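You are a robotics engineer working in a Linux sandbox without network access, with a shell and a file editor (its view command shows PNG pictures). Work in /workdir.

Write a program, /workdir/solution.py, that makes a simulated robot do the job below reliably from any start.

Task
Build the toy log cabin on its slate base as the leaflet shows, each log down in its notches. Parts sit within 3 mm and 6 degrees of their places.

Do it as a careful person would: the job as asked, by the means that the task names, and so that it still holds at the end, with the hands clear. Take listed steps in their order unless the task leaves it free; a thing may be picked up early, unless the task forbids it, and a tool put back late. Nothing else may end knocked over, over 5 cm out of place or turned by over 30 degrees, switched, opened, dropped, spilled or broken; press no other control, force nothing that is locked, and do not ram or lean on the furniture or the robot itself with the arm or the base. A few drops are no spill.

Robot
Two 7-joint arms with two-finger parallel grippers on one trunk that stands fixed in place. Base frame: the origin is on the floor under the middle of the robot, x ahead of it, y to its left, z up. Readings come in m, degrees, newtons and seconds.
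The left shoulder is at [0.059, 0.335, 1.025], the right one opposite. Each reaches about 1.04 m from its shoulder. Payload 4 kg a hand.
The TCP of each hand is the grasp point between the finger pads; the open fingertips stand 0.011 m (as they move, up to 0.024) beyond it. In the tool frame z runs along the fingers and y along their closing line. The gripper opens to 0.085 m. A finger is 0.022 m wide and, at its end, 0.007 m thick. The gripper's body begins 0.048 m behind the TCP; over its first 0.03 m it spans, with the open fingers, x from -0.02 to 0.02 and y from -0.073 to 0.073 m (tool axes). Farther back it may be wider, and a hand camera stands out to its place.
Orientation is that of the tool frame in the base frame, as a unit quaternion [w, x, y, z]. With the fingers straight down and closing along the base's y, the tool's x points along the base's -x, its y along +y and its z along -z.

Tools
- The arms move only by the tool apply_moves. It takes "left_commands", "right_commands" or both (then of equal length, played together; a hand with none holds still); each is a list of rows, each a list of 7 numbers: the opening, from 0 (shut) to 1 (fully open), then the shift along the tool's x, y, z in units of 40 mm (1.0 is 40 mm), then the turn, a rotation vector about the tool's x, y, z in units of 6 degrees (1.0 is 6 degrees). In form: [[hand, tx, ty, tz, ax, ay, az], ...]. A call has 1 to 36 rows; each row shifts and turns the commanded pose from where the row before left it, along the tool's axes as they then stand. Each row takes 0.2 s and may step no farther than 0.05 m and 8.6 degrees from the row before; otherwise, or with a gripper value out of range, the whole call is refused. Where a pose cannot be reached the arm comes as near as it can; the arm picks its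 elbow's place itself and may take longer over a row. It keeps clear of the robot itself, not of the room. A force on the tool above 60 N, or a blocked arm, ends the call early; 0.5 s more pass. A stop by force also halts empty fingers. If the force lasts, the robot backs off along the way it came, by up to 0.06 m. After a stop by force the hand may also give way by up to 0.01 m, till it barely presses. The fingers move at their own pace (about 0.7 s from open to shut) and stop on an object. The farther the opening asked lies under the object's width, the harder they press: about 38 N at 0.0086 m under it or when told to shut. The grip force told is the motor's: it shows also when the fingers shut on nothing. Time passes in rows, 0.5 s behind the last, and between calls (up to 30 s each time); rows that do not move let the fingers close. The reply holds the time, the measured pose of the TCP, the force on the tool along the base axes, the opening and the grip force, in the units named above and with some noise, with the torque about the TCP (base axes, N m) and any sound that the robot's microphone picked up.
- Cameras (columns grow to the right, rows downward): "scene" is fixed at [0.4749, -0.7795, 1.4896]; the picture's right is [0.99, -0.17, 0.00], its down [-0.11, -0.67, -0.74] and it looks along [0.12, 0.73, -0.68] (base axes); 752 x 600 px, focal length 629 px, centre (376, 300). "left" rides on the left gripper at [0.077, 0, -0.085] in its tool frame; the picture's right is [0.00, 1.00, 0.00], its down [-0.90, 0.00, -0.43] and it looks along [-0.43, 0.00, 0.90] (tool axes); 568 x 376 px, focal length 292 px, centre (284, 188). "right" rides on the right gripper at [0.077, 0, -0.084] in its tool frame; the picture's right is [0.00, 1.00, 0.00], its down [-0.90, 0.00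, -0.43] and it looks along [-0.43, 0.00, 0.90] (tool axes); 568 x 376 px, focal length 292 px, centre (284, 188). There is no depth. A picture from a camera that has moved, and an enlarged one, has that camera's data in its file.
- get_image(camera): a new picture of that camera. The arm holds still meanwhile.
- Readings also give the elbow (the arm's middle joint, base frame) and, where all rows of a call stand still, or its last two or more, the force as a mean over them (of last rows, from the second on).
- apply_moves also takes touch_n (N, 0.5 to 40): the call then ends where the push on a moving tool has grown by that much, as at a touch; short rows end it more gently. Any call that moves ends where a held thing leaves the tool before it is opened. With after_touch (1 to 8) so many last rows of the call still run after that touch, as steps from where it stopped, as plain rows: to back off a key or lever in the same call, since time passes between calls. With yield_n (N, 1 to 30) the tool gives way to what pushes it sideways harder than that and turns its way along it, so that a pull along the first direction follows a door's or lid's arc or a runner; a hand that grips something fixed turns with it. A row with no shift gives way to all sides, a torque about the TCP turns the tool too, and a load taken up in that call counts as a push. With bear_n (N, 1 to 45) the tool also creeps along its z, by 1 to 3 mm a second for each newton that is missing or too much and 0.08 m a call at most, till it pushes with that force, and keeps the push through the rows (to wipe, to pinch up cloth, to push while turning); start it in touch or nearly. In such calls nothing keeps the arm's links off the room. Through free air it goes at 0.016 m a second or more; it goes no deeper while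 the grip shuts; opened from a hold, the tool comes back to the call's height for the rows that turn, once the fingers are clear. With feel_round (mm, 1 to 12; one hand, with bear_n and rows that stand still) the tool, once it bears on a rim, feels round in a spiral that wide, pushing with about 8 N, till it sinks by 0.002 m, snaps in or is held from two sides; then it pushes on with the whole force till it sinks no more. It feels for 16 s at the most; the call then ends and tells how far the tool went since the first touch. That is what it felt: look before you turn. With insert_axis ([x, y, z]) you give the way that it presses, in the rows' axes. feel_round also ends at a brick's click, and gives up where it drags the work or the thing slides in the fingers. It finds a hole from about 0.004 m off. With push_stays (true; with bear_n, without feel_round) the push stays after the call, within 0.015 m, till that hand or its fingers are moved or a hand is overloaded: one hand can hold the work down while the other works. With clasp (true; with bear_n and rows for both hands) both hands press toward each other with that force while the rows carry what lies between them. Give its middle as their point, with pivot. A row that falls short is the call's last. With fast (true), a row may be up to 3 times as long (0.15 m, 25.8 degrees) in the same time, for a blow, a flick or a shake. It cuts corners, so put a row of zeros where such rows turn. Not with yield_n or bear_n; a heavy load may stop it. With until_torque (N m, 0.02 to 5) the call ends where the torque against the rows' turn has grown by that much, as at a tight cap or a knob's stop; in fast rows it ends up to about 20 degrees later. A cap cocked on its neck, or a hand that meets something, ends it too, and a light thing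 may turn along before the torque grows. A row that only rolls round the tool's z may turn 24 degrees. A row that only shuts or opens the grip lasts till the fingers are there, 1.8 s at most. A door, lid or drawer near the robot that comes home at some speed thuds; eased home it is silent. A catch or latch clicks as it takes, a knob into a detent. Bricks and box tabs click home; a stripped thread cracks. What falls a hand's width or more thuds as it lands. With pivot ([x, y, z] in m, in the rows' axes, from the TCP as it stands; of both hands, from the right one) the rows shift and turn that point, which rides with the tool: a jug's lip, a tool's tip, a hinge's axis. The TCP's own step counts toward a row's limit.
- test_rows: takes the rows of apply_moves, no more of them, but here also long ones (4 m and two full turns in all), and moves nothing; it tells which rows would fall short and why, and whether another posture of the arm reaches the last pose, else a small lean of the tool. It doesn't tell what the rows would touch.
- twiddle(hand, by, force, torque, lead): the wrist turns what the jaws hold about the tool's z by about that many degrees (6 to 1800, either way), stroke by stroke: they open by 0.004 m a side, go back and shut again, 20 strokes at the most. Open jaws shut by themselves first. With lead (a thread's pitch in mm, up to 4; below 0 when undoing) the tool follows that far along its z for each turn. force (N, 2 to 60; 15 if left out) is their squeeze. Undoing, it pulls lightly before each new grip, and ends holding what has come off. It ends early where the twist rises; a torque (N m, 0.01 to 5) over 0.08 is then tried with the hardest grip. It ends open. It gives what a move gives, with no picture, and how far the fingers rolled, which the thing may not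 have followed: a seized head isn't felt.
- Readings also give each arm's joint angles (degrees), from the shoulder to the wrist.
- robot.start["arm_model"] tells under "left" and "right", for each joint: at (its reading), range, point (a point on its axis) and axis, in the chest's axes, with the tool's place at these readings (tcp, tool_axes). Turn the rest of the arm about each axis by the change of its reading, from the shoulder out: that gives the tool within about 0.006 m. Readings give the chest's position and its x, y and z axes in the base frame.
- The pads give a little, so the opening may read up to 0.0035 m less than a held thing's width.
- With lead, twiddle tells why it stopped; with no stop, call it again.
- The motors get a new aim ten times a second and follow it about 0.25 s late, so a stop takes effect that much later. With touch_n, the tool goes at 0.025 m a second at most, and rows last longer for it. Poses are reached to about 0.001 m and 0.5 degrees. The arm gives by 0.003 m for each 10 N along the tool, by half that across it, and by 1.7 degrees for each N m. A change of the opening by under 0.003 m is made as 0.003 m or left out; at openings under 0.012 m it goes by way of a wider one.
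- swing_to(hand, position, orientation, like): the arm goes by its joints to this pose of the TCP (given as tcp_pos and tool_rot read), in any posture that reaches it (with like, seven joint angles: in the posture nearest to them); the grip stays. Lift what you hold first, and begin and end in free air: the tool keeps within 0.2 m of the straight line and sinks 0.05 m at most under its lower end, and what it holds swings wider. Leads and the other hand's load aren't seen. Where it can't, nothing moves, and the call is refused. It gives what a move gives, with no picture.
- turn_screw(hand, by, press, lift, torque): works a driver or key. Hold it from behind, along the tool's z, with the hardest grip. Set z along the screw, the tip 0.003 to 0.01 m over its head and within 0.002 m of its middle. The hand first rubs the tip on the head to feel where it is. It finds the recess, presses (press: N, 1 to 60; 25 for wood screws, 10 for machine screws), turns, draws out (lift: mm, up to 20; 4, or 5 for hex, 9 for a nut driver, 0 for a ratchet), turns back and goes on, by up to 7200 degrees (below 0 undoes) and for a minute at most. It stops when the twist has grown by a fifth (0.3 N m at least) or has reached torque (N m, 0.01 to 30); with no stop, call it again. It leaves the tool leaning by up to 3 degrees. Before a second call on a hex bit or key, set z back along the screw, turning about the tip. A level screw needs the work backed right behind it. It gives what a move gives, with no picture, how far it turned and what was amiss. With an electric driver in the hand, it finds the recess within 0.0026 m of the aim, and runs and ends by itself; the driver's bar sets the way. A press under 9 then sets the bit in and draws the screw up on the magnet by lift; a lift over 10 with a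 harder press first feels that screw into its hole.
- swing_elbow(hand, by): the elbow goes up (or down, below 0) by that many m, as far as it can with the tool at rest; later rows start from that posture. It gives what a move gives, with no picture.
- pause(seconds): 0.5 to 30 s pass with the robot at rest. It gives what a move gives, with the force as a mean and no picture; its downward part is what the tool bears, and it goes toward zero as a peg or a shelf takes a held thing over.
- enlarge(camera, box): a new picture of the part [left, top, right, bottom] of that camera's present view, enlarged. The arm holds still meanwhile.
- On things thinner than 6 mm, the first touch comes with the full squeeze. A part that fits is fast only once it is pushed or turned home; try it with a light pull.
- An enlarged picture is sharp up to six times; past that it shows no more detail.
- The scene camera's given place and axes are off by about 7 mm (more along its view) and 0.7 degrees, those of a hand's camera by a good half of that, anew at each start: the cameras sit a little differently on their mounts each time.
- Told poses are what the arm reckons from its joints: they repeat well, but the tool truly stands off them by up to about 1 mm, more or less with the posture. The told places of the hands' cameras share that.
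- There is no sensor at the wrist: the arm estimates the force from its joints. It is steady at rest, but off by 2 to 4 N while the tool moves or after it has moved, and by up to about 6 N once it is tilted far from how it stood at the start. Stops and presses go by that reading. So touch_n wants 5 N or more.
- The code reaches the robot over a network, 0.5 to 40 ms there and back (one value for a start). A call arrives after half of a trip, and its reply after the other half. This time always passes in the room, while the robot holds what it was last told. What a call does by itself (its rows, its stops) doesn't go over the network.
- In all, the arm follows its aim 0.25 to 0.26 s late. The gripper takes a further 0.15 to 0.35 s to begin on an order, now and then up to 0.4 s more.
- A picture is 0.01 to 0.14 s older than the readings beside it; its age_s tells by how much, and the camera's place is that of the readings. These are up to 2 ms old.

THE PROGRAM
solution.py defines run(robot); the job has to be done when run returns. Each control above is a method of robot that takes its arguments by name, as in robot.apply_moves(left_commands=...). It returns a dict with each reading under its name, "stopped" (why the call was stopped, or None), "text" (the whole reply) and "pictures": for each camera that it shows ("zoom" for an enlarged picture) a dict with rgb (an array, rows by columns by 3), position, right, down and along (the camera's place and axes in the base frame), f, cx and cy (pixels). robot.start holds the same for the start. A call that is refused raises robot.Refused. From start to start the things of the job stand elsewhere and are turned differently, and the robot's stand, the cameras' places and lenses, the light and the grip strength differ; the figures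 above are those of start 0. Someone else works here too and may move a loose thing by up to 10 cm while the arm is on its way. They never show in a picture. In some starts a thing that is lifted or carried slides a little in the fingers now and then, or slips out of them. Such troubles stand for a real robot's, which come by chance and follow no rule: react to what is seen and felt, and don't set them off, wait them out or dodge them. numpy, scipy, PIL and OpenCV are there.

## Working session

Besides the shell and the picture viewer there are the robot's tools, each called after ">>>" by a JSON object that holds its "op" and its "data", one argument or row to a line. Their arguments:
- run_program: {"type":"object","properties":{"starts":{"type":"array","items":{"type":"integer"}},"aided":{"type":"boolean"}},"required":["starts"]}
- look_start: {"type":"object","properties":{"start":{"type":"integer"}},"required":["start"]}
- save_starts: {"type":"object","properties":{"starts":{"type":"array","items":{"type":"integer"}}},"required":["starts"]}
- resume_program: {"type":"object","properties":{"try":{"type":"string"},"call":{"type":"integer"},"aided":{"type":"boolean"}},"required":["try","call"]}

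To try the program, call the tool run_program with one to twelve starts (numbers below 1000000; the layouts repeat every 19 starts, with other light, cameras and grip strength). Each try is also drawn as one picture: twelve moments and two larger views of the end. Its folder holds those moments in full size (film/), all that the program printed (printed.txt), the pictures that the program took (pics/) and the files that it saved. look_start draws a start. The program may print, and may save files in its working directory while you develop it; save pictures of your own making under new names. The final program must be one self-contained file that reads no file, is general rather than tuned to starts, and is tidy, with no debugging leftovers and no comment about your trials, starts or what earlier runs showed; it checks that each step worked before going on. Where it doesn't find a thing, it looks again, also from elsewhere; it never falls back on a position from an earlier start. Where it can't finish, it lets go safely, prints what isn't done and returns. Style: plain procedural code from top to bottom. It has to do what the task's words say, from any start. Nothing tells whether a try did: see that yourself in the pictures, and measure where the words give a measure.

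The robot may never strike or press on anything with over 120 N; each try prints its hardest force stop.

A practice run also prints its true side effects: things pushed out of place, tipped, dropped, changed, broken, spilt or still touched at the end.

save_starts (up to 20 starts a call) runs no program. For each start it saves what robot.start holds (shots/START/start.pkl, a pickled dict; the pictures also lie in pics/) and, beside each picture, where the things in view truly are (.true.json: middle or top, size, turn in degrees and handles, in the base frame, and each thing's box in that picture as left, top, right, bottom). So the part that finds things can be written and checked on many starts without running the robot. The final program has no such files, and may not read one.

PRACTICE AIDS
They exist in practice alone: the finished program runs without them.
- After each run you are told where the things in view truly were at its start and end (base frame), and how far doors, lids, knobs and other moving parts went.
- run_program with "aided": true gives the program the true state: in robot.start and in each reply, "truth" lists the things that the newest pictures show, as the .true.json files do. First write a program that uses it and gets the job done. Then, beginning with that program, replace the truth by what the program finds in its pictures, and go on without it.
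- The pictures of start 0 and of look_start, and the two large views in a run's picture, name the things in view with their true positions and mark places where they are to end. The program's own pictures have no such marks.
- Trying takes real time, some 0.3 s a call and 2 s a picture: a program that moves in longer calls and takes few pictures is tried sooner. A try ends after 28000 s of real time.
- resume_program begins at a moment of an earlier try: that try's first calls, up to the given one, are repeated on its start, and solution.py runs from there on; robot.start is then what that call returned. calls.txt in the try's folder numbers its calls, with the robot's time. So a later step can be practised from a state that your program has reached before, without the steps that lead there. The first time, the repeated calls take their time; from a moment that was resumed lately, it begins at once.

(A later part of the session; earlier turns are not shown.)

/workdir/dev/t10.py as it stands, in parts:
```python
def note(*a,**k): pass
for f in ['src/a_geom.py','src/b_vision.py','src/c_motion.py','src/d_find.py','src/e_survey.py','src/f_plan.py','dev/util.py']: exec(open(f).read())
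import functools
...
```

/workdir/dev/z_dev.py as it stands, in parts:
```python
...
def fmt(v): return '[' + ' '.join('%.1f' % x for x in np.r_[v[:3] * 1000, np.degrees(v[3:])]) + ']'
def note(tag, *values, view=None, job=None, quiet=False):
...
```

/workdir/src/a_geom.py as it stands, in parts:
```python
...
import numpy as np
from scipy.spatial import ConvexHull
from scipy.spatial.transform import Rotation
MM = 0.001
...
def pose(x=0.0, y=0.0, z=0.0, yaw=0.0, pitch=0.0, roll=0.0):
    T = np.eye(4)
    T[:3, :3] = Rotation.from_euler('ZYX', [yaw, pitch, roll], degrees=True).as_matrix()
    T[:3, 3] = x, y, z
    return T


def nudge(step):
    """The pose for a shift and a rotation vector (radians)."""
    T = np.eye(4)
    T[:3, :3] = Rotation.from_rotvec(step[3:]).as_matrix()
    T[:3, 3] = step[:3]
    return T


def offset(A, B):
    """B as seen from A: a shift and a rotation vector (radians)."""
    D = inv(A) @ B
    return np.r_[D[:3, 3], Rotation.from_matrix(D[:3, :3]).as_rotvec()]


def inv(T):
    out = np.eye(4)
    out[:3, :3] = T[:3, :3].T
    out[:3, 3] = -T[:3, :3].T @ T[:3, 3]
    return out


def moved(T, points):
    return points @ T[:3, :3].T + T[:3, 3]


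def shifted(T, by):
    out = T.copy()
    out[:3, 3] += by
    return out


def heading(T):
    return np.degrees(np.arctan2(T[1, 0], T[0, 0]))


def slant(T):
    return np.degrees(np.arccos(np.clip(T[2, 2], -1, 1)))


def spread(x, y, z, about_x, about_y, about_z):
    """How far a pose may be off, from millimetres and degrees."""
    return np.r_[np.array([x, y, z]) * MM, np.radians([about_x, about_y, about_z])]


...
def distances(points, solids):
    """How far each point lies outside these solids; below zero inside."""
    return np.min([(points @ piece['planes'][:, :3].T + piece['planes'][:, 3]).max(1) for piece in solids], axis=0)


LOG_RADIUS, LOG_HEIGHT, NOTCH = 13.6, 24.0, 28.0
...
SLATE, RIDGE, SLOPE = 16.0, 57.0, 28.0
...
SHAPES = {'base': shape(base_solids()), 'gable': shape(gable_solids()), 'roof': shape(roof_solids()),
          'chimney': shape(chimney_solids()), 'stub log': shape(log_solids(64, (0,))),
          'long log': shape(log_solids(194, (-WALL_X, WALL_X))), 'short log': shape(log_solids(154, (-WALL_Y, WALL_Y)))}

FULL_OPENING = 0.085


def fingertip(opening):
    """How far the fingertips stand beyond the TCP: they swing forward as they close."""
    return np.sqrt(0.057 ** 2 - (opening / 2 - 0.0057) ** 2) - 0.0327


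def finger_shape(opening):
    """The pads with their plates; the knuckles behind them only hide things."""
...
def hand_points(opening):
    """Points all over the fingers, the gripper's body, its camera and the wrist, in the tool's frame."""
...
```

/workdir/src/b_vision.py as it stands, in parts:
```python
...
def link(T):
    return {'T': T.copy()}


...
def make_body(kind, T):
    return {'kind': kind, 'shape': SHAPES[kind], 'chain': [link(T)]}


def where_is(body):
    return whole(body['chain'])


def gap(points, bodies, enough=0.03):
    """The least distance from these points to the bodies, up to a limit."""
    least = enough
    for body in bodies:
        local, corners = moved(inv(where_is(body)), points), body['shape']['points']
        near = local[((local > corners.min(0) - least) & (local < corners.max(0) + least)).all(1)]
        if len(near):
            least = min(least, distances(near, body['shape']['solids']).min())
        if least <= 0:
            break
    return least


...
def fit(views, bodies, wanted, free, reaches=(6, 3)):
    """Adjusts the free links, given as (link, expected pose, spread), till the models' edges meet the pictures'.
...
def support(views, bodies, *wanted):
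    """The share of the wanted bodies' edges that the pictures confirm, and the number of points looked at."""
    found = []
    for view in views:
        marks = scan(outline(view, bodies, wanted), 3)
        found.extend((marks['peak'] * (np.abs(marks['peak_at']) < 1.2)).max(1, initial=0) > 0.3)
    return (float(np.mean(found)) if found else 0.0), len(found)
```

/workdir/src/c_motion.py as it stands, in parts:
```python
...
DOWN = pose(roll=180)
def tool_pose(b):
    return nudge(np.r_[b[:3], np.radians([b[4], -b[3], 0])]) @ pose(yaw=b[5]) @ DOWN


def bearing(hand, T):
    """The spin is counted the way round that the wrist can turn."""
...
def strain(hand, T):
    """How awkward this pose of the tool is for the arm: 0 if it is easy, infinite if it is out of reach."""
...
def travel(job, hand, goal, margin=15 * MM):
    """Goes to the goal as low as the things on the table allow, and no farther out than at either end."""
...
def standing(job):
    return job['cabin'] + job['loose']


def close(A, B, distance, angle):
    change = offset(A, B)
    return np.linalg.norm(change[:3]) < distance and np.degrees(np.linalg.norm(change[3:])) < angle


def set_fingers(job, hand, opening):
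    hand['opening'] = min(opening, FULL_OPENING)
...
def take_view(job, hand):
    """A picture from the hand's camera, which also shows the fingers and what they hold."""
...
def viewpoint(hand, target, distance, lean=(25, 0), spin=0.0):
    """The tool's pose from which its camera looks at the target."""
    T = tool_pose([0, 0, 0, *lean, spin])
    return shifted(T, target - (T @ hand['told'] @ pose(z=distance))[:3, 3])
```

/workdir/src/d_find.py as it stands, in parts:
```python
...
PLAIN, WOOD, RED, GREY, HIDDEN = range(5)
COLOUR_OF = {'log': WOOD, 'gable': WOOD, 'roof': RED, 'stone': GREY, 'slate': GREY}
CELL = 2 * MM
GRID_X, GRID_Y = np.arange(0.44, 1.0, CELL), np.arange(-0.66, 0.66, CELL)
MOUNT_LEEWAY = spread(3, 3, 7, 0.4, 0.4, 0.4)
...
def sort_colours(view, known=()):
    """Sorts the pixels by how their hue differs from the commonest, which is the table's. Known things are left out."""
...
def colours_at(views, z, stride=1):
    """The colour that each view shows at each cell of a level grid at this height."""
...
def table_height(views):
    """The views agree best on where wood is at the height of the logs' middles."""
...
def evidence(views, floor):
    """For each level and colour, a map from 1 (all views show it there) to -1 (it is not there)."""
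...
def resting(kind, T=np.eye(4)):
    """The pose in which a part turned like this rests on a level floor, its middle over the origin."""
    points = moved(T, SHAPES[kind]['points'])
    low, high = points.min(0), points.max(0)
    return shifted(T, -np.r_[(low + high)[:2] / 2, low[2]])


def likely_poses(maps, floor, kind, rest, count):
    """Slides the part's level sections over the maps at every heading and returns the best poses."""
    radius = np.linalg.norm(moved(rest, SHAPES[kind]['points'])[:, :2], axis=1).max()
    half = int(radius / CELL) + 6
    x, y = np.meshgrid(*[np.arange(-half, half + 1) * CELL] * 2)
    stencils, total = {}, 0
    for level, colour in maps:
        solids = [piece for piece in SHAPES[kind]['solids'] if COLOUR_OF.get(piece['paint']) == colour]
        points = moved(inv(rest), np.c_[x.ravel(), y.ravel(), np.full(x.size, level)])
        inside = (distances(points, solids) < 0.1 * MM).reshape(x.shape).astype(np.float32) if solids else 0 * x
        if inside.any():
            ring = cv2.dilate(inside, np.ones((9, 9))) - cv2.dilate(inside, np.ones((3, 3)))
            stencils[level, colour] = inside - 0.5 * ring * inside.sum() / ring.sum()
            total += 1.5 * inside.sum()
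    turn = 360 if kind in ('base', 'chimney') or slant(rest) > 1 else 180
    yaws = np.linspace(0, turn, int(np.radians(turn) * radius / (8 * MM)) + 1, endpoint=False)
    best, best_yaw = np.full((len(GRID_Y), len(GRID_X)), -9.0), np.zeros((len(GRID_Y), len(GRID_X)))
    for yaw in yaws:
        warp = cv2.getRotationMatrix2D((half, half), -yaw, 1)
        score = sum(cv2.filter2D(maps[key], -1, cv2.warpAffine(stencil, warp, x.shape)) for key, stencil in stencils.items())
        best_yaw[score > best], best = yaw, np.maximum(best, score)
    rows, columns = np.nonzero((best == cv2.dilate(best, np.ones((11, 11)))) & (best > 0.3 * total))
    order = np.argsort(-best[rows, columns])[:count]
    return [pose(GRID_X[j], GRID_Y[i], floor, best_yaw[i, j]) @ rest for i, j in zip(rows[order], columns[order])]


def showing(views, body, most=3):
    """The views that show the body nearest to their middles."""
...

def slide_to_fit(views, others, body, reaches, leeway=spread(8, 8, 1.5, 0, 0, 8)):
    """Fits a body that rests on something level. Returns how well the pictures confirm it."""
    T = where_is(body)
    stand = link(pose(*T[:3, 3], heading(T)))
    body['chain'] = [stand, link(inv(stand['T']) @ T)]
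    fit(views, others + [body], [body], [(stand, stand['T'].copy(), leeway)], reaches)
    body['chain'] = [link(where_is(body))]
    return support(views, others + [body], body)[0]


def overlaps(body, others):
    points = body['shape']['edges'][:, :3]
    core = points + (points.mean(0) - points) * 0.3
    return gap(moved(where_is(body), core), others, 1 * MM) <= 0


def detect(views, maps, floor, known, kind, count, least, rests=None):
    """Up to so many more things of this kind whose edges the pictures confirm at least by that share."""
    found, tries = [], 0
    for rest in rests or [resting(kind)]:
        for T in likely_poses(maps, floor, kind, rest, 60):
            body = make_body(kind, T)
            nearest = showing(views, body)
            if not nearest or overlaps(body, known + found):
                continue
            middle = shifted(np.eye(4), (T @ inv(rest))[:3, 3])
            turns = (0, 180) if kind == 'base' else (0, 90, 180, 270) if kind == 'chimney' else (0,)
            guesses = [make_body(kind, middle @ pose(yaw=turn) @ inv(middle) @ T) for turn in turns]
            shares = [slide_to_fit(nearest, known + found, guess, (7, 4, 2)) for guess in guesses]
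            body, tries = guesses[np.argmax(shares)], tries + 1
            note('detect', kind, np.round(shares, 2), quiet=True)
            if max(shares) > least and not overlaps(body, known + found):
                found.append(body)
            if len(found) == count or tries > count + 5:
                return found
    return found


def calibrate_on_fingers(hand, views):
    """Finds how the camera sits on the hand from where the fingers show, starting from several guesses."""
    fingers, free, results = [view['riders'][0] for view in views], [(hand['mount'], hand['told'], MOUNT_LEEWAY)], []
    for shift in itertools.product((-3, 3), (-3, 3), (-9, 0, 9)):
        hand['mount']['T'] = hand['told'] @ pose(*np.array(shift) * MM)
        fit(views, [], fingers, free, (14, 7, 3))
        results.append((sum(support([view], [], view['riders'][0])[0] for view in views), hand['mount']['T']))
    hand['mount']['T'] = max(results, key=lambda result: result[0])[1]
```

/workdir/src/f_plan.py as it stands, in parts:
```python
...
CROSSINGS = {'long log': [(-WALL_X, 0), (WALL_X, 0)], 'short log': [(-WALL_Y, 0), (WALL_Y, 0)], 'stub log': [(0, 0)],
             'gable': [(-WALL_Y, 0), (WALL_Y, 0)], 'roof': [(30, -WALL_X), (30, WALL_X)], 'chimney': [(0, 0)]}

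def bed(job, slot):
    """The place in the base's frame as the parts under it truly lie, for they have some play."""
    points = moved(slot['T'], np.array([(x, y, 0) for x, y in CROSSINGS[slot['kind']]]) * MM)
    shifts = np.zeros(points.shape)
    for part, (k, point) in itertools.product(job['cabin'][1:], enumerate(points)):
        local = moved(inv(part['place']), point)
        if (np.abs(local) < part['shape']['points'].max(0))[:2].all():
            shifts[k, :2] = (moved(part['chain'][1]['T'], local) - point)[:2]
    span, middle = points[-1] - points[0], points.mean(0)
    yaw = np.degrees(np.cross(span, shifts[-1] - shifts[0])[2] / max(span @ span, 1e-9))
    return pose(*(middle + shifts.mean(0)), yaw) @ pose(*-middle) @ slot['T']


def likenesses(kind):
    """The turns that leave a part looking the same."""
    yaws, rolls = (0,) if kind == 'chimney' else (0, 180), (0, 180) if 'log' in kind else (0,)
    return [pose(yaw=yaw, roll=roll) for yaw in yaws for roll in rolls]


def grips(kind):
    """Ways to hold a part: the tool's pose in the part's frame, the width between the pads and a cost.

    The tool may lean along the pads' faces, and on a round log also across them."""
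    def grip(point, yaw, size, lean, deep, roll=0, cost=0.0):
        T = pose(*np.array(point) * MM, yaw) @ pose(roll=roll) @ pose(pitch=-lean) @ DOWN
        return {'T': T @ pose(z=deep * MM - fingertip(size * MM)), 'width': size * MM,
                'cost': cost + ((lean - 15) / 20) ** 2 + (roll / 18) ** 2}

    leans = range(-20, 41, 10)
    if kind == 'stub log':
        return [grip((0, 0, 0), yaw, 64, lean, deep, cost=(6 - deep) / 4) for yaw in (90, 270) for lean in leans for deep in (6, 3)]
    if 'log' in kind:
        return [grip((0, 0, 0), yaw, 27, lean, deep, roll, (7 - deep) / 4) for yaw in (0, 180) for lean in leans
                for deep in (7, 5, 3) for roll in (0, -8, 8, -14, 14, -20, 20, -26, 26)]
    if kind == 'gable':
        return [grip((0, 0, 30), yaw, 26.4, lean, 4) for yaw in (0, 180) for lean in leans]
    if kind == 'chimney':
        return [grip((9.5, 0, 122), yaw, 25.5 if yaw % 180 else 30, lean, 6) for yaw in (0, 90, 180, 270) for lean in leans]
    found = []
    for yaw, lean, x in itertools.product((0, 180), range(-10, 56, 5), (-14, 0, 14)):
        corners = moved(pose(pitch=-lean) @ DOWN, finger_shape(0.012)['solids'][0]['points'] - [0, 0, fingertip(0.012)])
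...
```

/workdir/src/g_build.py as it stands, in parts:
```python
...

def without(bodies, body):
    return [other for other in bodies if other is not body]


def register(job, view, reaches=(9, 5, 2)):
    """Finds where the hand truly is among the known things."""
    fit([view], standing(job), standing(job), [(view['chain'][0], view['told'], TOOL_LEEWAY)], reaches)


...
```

```bash
cd /workdir && cp -r src src_v14 && python3 - <<'P'
import re
def sub(path, old, new, count=1):
    s=open(path).read()
    assert s.count(old)>=1, (path, old)
    open(path,'w').write(s.replace(old,new) if count==0 else s.replace(old,new,count))

# ---------------- d_find
s=open('src/d_find.py').read()
a=s.index('def detect('); b=s.index('def calibrate_on_fingers')
s=s[:a]+'''def detect(views, maps, floor, known, kind, count, least):
    """Up to so many more things of this kind that lie flat, and whose edges the pictures confirm at least by that share."""
    found, tries = [], 0
    for T in likely_poses(maps, floor, kind, 60):
        body = make_body(kind, T)
        nearest = showing(views, body)
        if not nearest or overlaps(body, known + found):
            continue
        turns = (0, 180) if kind == 'base' else (0, 90, 180, 270) if kind == 'chimney' else (0,)
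        guesses = [make_body(kind, T @ inv(resting(kind)) @ pose(yaw=turn) @ resting(kind)) for turn in turns]
        shares = [slide_to_fit(nearest, known + found, guess, (7, 4, 2)) for guess in guesses]
        body, tries = guesses[np.argmax(shares)], tries + 1
        note('detect', kind, np.round(shares, 2), quiet=True)
        if max(shares) > least and not overlaps(body, known + found):
            found.append(body)
        if len(found) == count or tries > count + 5:
            break
    return found


def stray_poses(views, floor, kind, count):
    """The poses, of any height and turn, in which a part best covers the colour that no known thing accounts for."""
    solids, corners, random = SHAPES[kind]['solids'], SHAPES[kind]['points'], np.random.default_rng(0)
    layers = [colours_at(views, floor + z * CELL, 2) for z in range(-4, 100, 2)]
    votes = np.array([2.0 * (seen == COLOUR_OF[solids[0]['paint']]).sum(0) - (seen != HIDDEN).sum(0) for seen in layers]).T
    votes[:, :, :2] = -len(views)
    origin, seeds = np.array([GRID_X[0], GRID_Y[0], floor - 4 * CELL]), np.argwhere(votes > 1)
    if not len(seeds):
        return []
    votes = gaussian_filter(np.maximum(votes, -3), 0.8)
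    points = random.uniform(corners.min(0), corners.max(0), (900, 3))
    points = points[distances(points, solids) < 0][:200]
    middle = points.mean(0)

    def scores(places, turns):
        cells = (places[:, None] + (points - middle) @ turns.as_matrix().transpose(0, 2, 1) - origin) / (2 * CELL)
        return votes[tuple(np.clip(cells.round().astype(int), 0, np.array(votes.shape) - 1).T)].mean(0)

    places = origin + 2 * CELL * seeds[random.integers(len(seeds), size=30000)]
    turns = Rotation.from_quat(random.normal(size=(len(places), 4)))
    best = np.argsort(-scores(places, turns))[:400]
    places, turns = places[best], turns[best].as_quat()
    score = scores(places, Rotation.from_quat(turns))
    for size in np.geomspace(1, 0.06, 150):
        trial = Rotation.from_rotvec(random.normal(0, 0.2 * size, places.shape)) * Rotation.from_quat(turns)
        spots = places + random.normal(0, 12 * MM * size, places.shape)
        gain = scores(spots, trial) - score
        places[gain > 0], turns[gain > 0], score = spots[gain > 0], trial.as_quat()[gain > 0], score + np.maximum(gain, 0)
    found = []
    for k in np.argsort(-score)[:(score > 0.5 * score.max()).sum()]:
        T = nudge(np.r_[places[k], Rotation.from_quat(turns[k]).as_rotvec()]) @ pose(*-middle)
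        if 'log' in kind:
            T = pose(*T[:3, 3], heading(T), -np.degrees(np.arcsin(T[2, 0])))
        if not any(close(T @ turn, other, 12 * MM, 15) for other in found for turn in likenesses(kind)):
            found.append(T)
    return found[:count]


def tumble_to_fit(views, others, body):
    """Fits a body that may lie any way, a log from several turns about its axis. Returns how well the pictures confirm it."""
    start, results = where_is(body), []
    for roll in range(0, 180, 30) if 'log' in body['kind'] else (0,):
        body['chain'] = [link(start @ pose(roll=roll))]
        fit(views, others + [body], [body], [(body['chain'][0], where_is(body), spread(8, 6, 6, 12, 6, 6))], (12, 7, 4, 2))
        results.append((support(views, others + [body], body)[0], body['chain']))
    share, body['chain'] = max(results, key=lambda result: result[0])
    return share


'''+s[b:]
s=s.replace('def likely_poses(maps, floor, kind, rest, count):','def likely_poses(maps, floor, kind, count):')
s=s.replace("    radius = np.linalg.norm(moved(rest, SHAPES[kind]['points'])[:, :2], axis=1).max()","    rest = resting(kind)\n    radius = np.linalg.norm(moved(rest, SHAPES[kind]['points'])[:, :2], axis=1).max()")
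s=s.replace("    turn = 360 if kind in ('base', 'chimney') or slant(rest) > 1 else 180","    turn = 360 if kind in ('base', 'chimney') else 180")
a=s.index('def slide_to_fit('); b=s.index('def overlaps')
s=s[:a]+'''def slide_to_fit(views, others, body, reaches, leeway=spread(8, 8, 1.5, 0, 0, 8)):
    """Fits a body that lies about as it is thought to. Returns how well the pictures confirm it."""
    fit(views, others + [body], [body], [(body['chain'][0], where_is(body), leeway)], reaches)
    return support(views, others + [body], body)[0]


'''+s[b:]
open('src/d_find.py','w').write(s)

sub('src/a_geom.py','from scipy.spatial import ConvexHull','from scipy.ndimage import gaussian_filter\nfrom scipy.spatial import ConvexHull')
sub('src/a_geom.py','''def slant(T):
    return np.degrees(np.arccos(np.clip(T[2, 2], -1, 1)))
''','''def close(A, B, distance, angle):
    change = offset(A, B)
    return np.linalg.norm(change[:3]) < distance and np.degrees(np.linalg.norm(change[3:])) < angle
''')
sub('src/c_motion.py','''def close(A, B, distance, angle):
    change = offset(A, B)
    return np.linalg.norm(change[:3]) < distance and np.degrees(np.linalg.norm(change[3:])) < angle


''','')
sub('src/a_geom.py','''
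FULL_OPENING = 0.085
''','''

def likenesses(kind):
    """The turns that leave a part looking the same."""
    yaws, rolls = (0,) if kind == 'chimney' else (0, 180), (0, 180) if 'log' in kind else (0,)
    return [pose(yaw=yaw, roll=roll) for yaw in yaws for roll in rolls]


FULL_OPENING = 0.085
''')
sub('src/b_vision.py','''def gap(points''','''def without(bodies, body):
    return [other for other in bodies if other is not body]


def gap(points''')
P
cat > src/e_survey.py <<'P'


# ---------------------------------------------------------------- keeping track of the parts

KIT = {'long log': 4, 'short log': 4, 'stub log': 4, 'roof': 2, 'gable': 2, 'chimney': 1}
ALLOWED_SHIFT, ALLOWED_TURN = 3 * MM, 6.0


def missing(job):
    have = [body['kind'] for body in standing(job) + [hand['load'] for hand in job['hands'] if hand['load']]]
    return {kind: count - have.count(kind) for kind, count in KIT.items() if count > have.count(kind)}


def astray(job, part):
    """Whether a loose part lies otherwise than flat on the table."""
    T, kind = where_is(part), part['kind']
    level = max((T @ turn)[2, 2] for turn in likenesses(kind)) > np.cos(np.radians(5))
    return not level or T[2, 3] > job['floor'] + resting(kind)[2, 3] + 3 * MM


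def loose_leeway(job, part, size):
    return spread(size, size, size, 4, 2, size) if astray(job, part) else spread(size, size, 0.7, 0, 0, size)


def build_in(job, slot, part):
    """Counts the part as built in. From now on its pose is kept in the base's frame."""
    base = job['cabin'][0]
    seat = inv(where_is(base)) @ where_is(part)
    places = [slot['T'] @ turn for turn in likenesses(part['kind'])]
    part['place'] = min(places, key=lambda place: np.linalg.norm(offset(place, seat)[3:]))
    part['chain'], slot['part'] = [base['chain'][0], link(seat)], part
    job['cabin'], job['loose'] = job['cabin'] + [part], without(job['loose'], part)


def take_out(job, slot):
    """Counts the slot's part as a loose one again, and so too all that lie on it."""
    part, slot['part'] = slot['part'], None
    part['chain'] = [link(where_is(part))]
    job['cabin'], job['loose'] = without(job['cabin'], part), job['loose'] + [part]
    for other in job['slots']:
        if other['part'] and other['T'][2, 3] > slot['T'][2, 3] + 5 * MM and in_the_way(job, slot, [other['part']]):
            take_out(job, other)


def in_the_way(job, slot, bodies):
    """Whether any of the bodies lies in this place or just over it."""
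    points = moved(where_is(job['cabin'][0]) @ slot['T'], SHAPES[slot['kind']]['edges'][:, :3])
    return gap(np.vstack([points + [0, 0, z * MM] for z in (2, 8, 16, 28)]), bodies, 1 * MM) <= 0


def misfit(part):
    """How far a built-in part is from its place, as a share of what is allowed."""
    error = offset(part['place'], part['chain'][1]['T'])
    return max(np.linalg.norm(error[:3]) / ALLOWED_SHIFT, np.degrees(np.linalg.norm(error[3:])) / ALLOWED_TURN)


def in_play(job, leeway=spread(1, 1, 0.4, 0.4, 0.4, 0.8)):
    """The built-in parts as free links, for they can slide and turn a little in their notches."""
    seats = [(part['chain'][1], part['place']) for part in job['cabin'][1:]]
    return [(seat, place @ nudge(offset(place, seat['T']) * [1, 1, 0, 0, 0, 1]), leeway) for seat, place in seats]


# ---------------------------------------------------------------- surveying the table

VIEW_LEEWAY = spread(0.7, 0.7, 0.7, 0.06, 0.06, 0.06)


def park(job, hand):
    """Takes the hand back off the table, to its own side."""
    travel(job, hand, tool_pose([0.42, hand['side'] * 0.42, 1.03, 15, 0, 0]))


def take_turn(job, hand):
    """Only one hand is over the table at a time."""
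    if job['working'] is not hand:
        park(job, job['working'])
    job['working'] = hand


def hands_in_turn(job):
    return sorted(job['hands'], key=lambda hand: hand is not job['working'])


def look_from(job, hand, goals):
    take_turn(job, hand)
    views = []
    for goal in goals:
        travel(job, hand, goal)
        hand['opening'] = FULL_OPENING
        views.append(take_view(job, hand))
    return views


def overview(job, hand, shift=0.0):
    """Pictures straight down on the hand's half of the table."""
    spots = [[x + shift, hand['side'] * (y + shift), 1.1] for x, y in ((0.58, 0.12), (0.77, 0.12), (0.77, 0.38), (0.58, 0.38))]
    return look_from(job, hand, [viewpoint(hand, spot, 0.0) for spot in spots])


def views_of_cabin(job):
    """Slanting pictures of the cabin from both ends."""
    height = max(where_is(body)[2, 3] for body in job['cabin'])
    middle, views = (where_is(job['cabin'][0])[:3, 3] + [0, 0, height]) * [1, 1, 0.5], []
    for hand in hands_in_turn(job):
        side = hand['side']
        views += look_from(job, hand, [viewpoint(hand, middle, 0.27, (25, -side * 15), side * 60),
                                       viewpoint(hand, middle, 0.27, (20, -side * 20), -side * 90)])
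    return views


def views_of_spot(job, spot):
    """Closer pictures of one spot, from the robot's side of it."""
    hand = job['hands'][int(spot[1] < 0)]
    outward = max(0, spot[0] - 0.72) * 220
    return look_from(job, hand, [viewpoint(hand, spot, 0.24, (35 + outward, lean)) for lean in (-22, 0, 22)])


def adjust(job, views, reaches, mounts=()):
    """Fits all known things and the views to each other, and the cameras' mounts if they are given."""
    base = job['cabin'][0]
    free = [(view['chain'][0], view['told'], VIEW_LEEWAY) for view in views] + list(mounts) + in_play(job)
    free.append((base['chain'][0], where_is(base), spread(4, 4, 4, 0, 0, 1.5)))
    free += [(part['chain'][0], where_is(part), loose_leeway(job, part, 2)) for part in job['loose']]
    fingers = [view['riders'][0] for view in views] if mounts else []
    fit(views, standing(job), standing(job) + fingers, free, reaches)
    job['floor'] = where_is(base)[2, 3] - SLATE * MM


def doubtful(job, views, body, least):
    """Whether the pictures show enough of the body's place, and the body not in it."""
    share, count = support(showing(views, body, 4), standing(job), body)
    return count > 40 and share < least


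def find_base(job, views):
    """Finds the base, which takes along what is built on it."""
    for view in views:
        sort_colours(view)
    floor = job['floor'] or table_height(views)
    found = detect(views, evidence(views, floor), floor, [], 'base', 1, 0.35 if job['cabin'] else 0.55)
    for base in found:
        job['cabin'] = job['cabin'] or [base]
        job['cabin'][0]['chain'][0]['T'] = where_is(base)
    return bool(found)


def find_parts(job, views, mounts=()):
    """Keeps the loose parts that are still where they were, and finds the others that lie flat on the table."""
    adjust(job, views, (8, 4), mounts)
    job['loose'] = [part for part in job['loose'] if not doubtful(job, views, part, 0.75)]
    for _ in range(2):
        for view in views:
            sort_colours(view, standing(job))
        maps = evidence(views, job['floor'])
        for kind, count in missing(job).items():
            job['loose'] += detect(views, maps, job['floor'], standing(job), kind, count, 0.8)
        adjust(job, views, (3,), mounts)
        if not missing(job):
            break
    note('survey', missing(job), round(job['floor'], 4))


def find_stray(job, views, kind):
    """Looks for one more part of this kind, which may be half hidden, rolled, tilted or on top of other things."""
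    guesses = []
    for _ in range(3):
        for view in views:
            sort_colours(view, standing(job))
        best = [make_body(kind, T) for T in stray_poses(views, job['floor'], kind, 6)]
        seats = [where_is(job['cabin'][0]) @ slot['T'] for slot in job['slots'] if slot['kind'] == kind and not slot['part']]
        guesses = best + [make_body(kind, T) for T in seats[:1]]
        shares = [tumble_to_fit(showing(views[::-1], body, 4), standing(job), body) for body in guesses]
        shares = [share - overlaps(body, standing(job)) for share, body in zip(shares, guesses)]
        if not guesses:
            return
        body = guesses[np.argmax(shares)]
        closer = views_of_spot(job, moved(where_is(body), body['shape']['points']).mean(0))
        for view in closer:
            register(job, view)
        views += closer
        share = tumble_to_fit(closer, standing(job), body)
        note('STRAY', kind, np.round(shares, 2), '%.2f' % share, fmt(offset(np.eye(4), where_is(body))), views=views, job=job, extra_body=body)
        if share > 0.7 and not overlaps(body, standing(job)):
            job['loose'].append(body)
            return


def find_strays(job, views):
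    for kind, count in missing(job).items():
        for _ in range(count):
            find_stray(job, views, kind)


def first_survey(job):
    """Finds the base and the parts, and with them how the cameras sit on the hands."""
    views = []
    for shift in (0.0, 0.04, -0.04):
        for hand in job['hands']:
            views += overview(job, hand, shift)
            calibrate_on_fingers(hand, views[-3:-1])
        if find_base(job, views):
            break
    else:
        return False
    views += views_of_cabin(job)
    find_parts(job, views, [(hand['mount'], hand['told'], MOUNT_LEEWAY) for hand in job['hands']])
    job['free out to'] = max(moved(where_is(job['cabin'][0]), SHAPES['base']['points'])[:, 0])
    note('mounts', *[fmt(offset(hand['told'], hand['mount']['T'])) for hand in job['hands']])
    find_strays(job, views)
    return True


def check_cabin(job, views):
    """Takes the parts that are not in their places off the count of those built in."""
    adjust(job, views, (7, 4, 2))
    for slot in job['slots'][::-1]:
        part = slot['part']
        note('check', slot['name'], part and fmt(offset(part['place'], part['chain'][1]['T'])), part and '%.2f %d' % support(showing(views, part, 4), standing(job), part), quiet=True)
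        if part and (doubtful(job, views, part, 0.5) or misfit(part) > 0.93):
            note('AMISS', slot['name'], fmt(offset(part['place'], part['chain'][1]['T'])), views=views, job=job)
            take_out(job, slot)


def survey(job, shift):
    """Looks the cabin and the whole table over again."""
    views = [view for hand in hands_in_turn(job) for view in overview(job, hand, shift)]
    if doubtful(job, views, job['cabin'][0], 0.5):
        note('MOVED base')
        find_base(job, views)
    views += views_of_cabin(job)
    check_cabin(job, views)
    find_parts(job, views)
    find_strays(job, views)
P
python3 - <<'P'
s=open('/workdir/src/f_plan.py').read()
a=s.index('def bed('); 
s=s[:a]+'''def bed(job, slot):
    """Where to set a part down, in the base's frame: the parts under it have some play, and it follows them part of the way."""
    points = moved(slot['T'], np.array([(x, y, 0) for x, y in CROSSINGS[slot['kind']]]) * MM)
    shifts = np.zeros(points.shape)
    for part, (k, point) in itertools.product(job['cabin'][1:], enumerate(points)):
        local = moved(inv(part['place']), point)
        if (np.abs(local) < part['shape']['points'].max(0))[:2].all():
            shifts[k, :2] = (moved(part['chain'][1]['T'], local) - point)[:2]
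    span, middle = points[-1] - points[0], points.mean(0)
    yaw = np.degrees(np.cross(span, shifts[-1] - shifts[0])[2] / max(span @ span, 1e-9))
    share = [0, 1, 0] if slot['kind'] == 'roof' else 0.5
    return pose(*(middle + shifts.mean(0) * share), yaw * np.max(share)) @ pose(*-middle) @ slot['T']


@functools.cache
def grips(kind):
    """Ways to hold a part, the best first: the tool's pose in the part's frame, the width between the pads and a cost.

    The tool may lean along the pads' faces, and on a round log also across them."""
    def grip(point, yaw, size, lean, deep, roll=0, cost=0.0):
        T = pose(*np.array(point) * MM, yaw) @ pose(roll=roll) @ pose(pitch=-lean) @ DOWN
        return {'T': T @ pose(z=deep * MM - fingertip(size * MM)), 'width': size * MM,
                'cost': cost + ((lean - 15) / 20) ** 2 + (roll / 18) ** 2}

    leans, steep, ways = range(-20, 41, 10), range(-90, 91, 10), []
    if 'log' in kind:
        spots = {'stub log': (-23, 23), 'short log': (0, -20, 20), 'long log': (0, -20, 20, -40, 40)}[kind]
        rolls = (0, -8, 8, -14, 14, -20, 20, -26, 26, -34, 34, -42, 42, -50, 50, -58, 58)
        for x, yaw, lean, deep, roll in itertools.product(spots, (0, 180), leans, (7, 5, 3), rolls):
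            ways.append(grip((x, 0, 0), yaw, 27, lean, deep, roll, (7 - deep) / 4 + abs(x) / 4))
        for yaw, lean, roll in itertools.product((0, 180), leans, (-90, 90)):
            ways.append(grip((spots[0], 0, 0), yaw, LOG_HEIGHT, lean, 6, roll))
    if kind == 'stub log':
        ways += [grip((0, 0, 0), yaw, 64, lean, deep, cost=(6 - deep) / 4) for yaw in (90, 270) for lean in steep for deep in (6, 3)]
    if kind == 'gable':
        ways += [grip((0, 0, 30), yaw, 26.4, lean, 4) for yaw in (0, 180) for lean in range(-40, 61, 10)]
    if kind == 'chimney':
        ways += [grip((9.5, 0, 122), yaw, 25.5 if yaw % 180 else 30, lean, 6) for yaw in (0, 90, 180, 270) for lean in steep]
    if kind == 'roof':
        for yaw, lean, x in itertools.product((0, 180), range(-10, 61, 5), (-14, 0, 14)):
            corners = moved(pose(pitch=-lean) @ DOWN, finger_shape(0.012)['solids'][0]['points'] - [0, 0, fingertip(0.012)])
            ways.append(grip((x, 0, 6.5 - corners[:, 2].min() / MM), yaw, 12, lean, 0, cost=abs(x) / 14))
    return sorted(ways, key=lambda way: way['cost'])


def lead_in(kind):
    """A part's poses on the way to its place: where it waits to be measured, two in free air and the rest by touch.

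    The chimney fits its kerb closely, so it goes in corner first, is drawn against the kerb and is then set upright.
    A roof panel goes in with its eaves first, is drawn down to the gables' lips and is then laid flat."""
    def at(x, y, z):
        return pose(x * MM, y * MM, z * MM)

    if kind == 'chimney':
        tilt = at(22.3, -25, 0) @ pose(pitch=3, roll=6) @ at(-22.3, 25, 0)
        return [at(18, 0, 24), at(-1.3, 2.5, 16) @ tilt, at(-1.3, 2.5, 10) @ tilt, at(-1.3, 2.5, 2.8) @ tilt,
                at(-0.4, -2.4, 2.8) @ tilt, at(-0.4, -2.4, 2.8), at(-0.4, -1.5, -2)]
    if kind == 'roof':
        tilt = at(39.5, 0, 0) @ pose(pitch=3.5) @ at(-39.5, 0, 0)
        return [at(0, 0, 28), at(-2.2, 0, 15) @ tilt, at(-2.2, 0, 9) @ tilt, at(-2.2, 0, 1.8) @ tilt,
                at(-0.4, 0, 1.8) @ tilt, at(-0.4, 0, 1.8), at(-0.2, 0, -0.6)]
    return [at(0, 0, 28), at(0, 0, 15), at(0, 0, 10), at(0, 0, -2)]


BACK_OFF = pose(z=-55 * MM)


def room(job, T, size, play, others):
    """How much room the hand has on its way to this pose and while it shuts."""
    wide, shut = hand_points(size + 2 * play), hand_points(size)
    cloud = np.vstack([moved(T, shut)] + [moved(T @ pose(z=-back * MM), wide) for back in (0, 12, 30, 55)])
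    above = 2 * (cloud[:, 2].min() - job['floor'])
    return min(gap(cloud, others, 6 * MM), above) if above > 0 else above


def effort(hand, pick, place):
    """How awkward it is for this arm to take a part at one pose of the tool and put it down at another."""
    total = strain(hand, pick)
    if total < np.inf:
        total += strain(hand, place) + 3 * np.linalg.norm(place[:3, 3] - pick[:3, 3])
    if total < np.inf:
        total += 0.3 * (strain(hand, shifted(pick, [0, 0, 0.05])) + strain(hand, shifted(place, [0, 0, 0.04])))
        total += abs(bearing(hand, place)[5] - bearing(hand, pick)[5]) / 120
    return total


def choose(job, parts, slot=None):
    """The best part, hand and grip for this place, or for just picking one up if there is no place. None if none will do."""
    best = {'cost': np.inf}
    for kind in {part['kind'] for part in parts}:
        flips = [turn for turn in likenesses(kind) if turn[0, 0] > 0]
        turns = [turn for turn in likenesses(kind) if turn[2, 2] > 0] if slot else [None]
        for way, part, hand, flip, turn in itertools.product(grips(kind), parts, job['hands'], flips, turns):
            if way['cost'] >= best['cost']:
                break
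            pick = where_is(part) @ flip @ way['T']
            place = where_is(job['cabin'][0]) @ slot['T'] @ turn @ way['T'] if slot else pick
            cost = way['cost'] + effort(hand, pick, place)
            if cost >= best['cost']:
                continue
            others = without(standing(job), part)
            there = room(job, place, way['width'], 3 * MM, others)
            for play in (6 * MM, 4 * MM, 2.5 * MM) if there > 1 * MM else ():
                here = room(job, pick, way['width'], play, others)
                total = cost + sum(max(0, 1 - space / (5 * MM)) ** 2 * 4 for space in (here, there, play))
                if here > 1 * MM and total < best['cost']:
                    best = {'cost': total, 'part': part, 'hand': hand, 'grip': way['T'], 'width': way['width'], 'play': play,
                            'flip': flip, 'turn': turn}
                    best['note'] = (np.round([here * 1e3, there * 1e3, play * 1e3], 1), bearing(hand, pick).round(2), bearing(hand, place).round(2))  # note
    return best if 'part' in best else None


def next_move(job, slot):
    """Parts that lie astray come first, from the top down. What can't go straight into this place is to be laid aside."""
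    strays = [part for part in job['loose'] if astray(job, part)]
    for part in sorted(strays, key=lambda part: -where_is(part)[2, 3]):
        due = part['kind'] == slot['kind'] and not in_the_way(job, slot, without(job['loose'], part))
        plan = (due and choose(job, [part], slot)) or choose(job, [part])
        if plan:
            return plan
    if in_the_way(job, slot, job['loose']):
        return None
    parts = [part for part in job['loose'] if part['kind'] == slot['kind']]
    return choose(job, parts, slot) or choose(job, parts)
'''
open('/workdir/src/f_plan.py','w').write(s)
P
```

```text
(no output)
```

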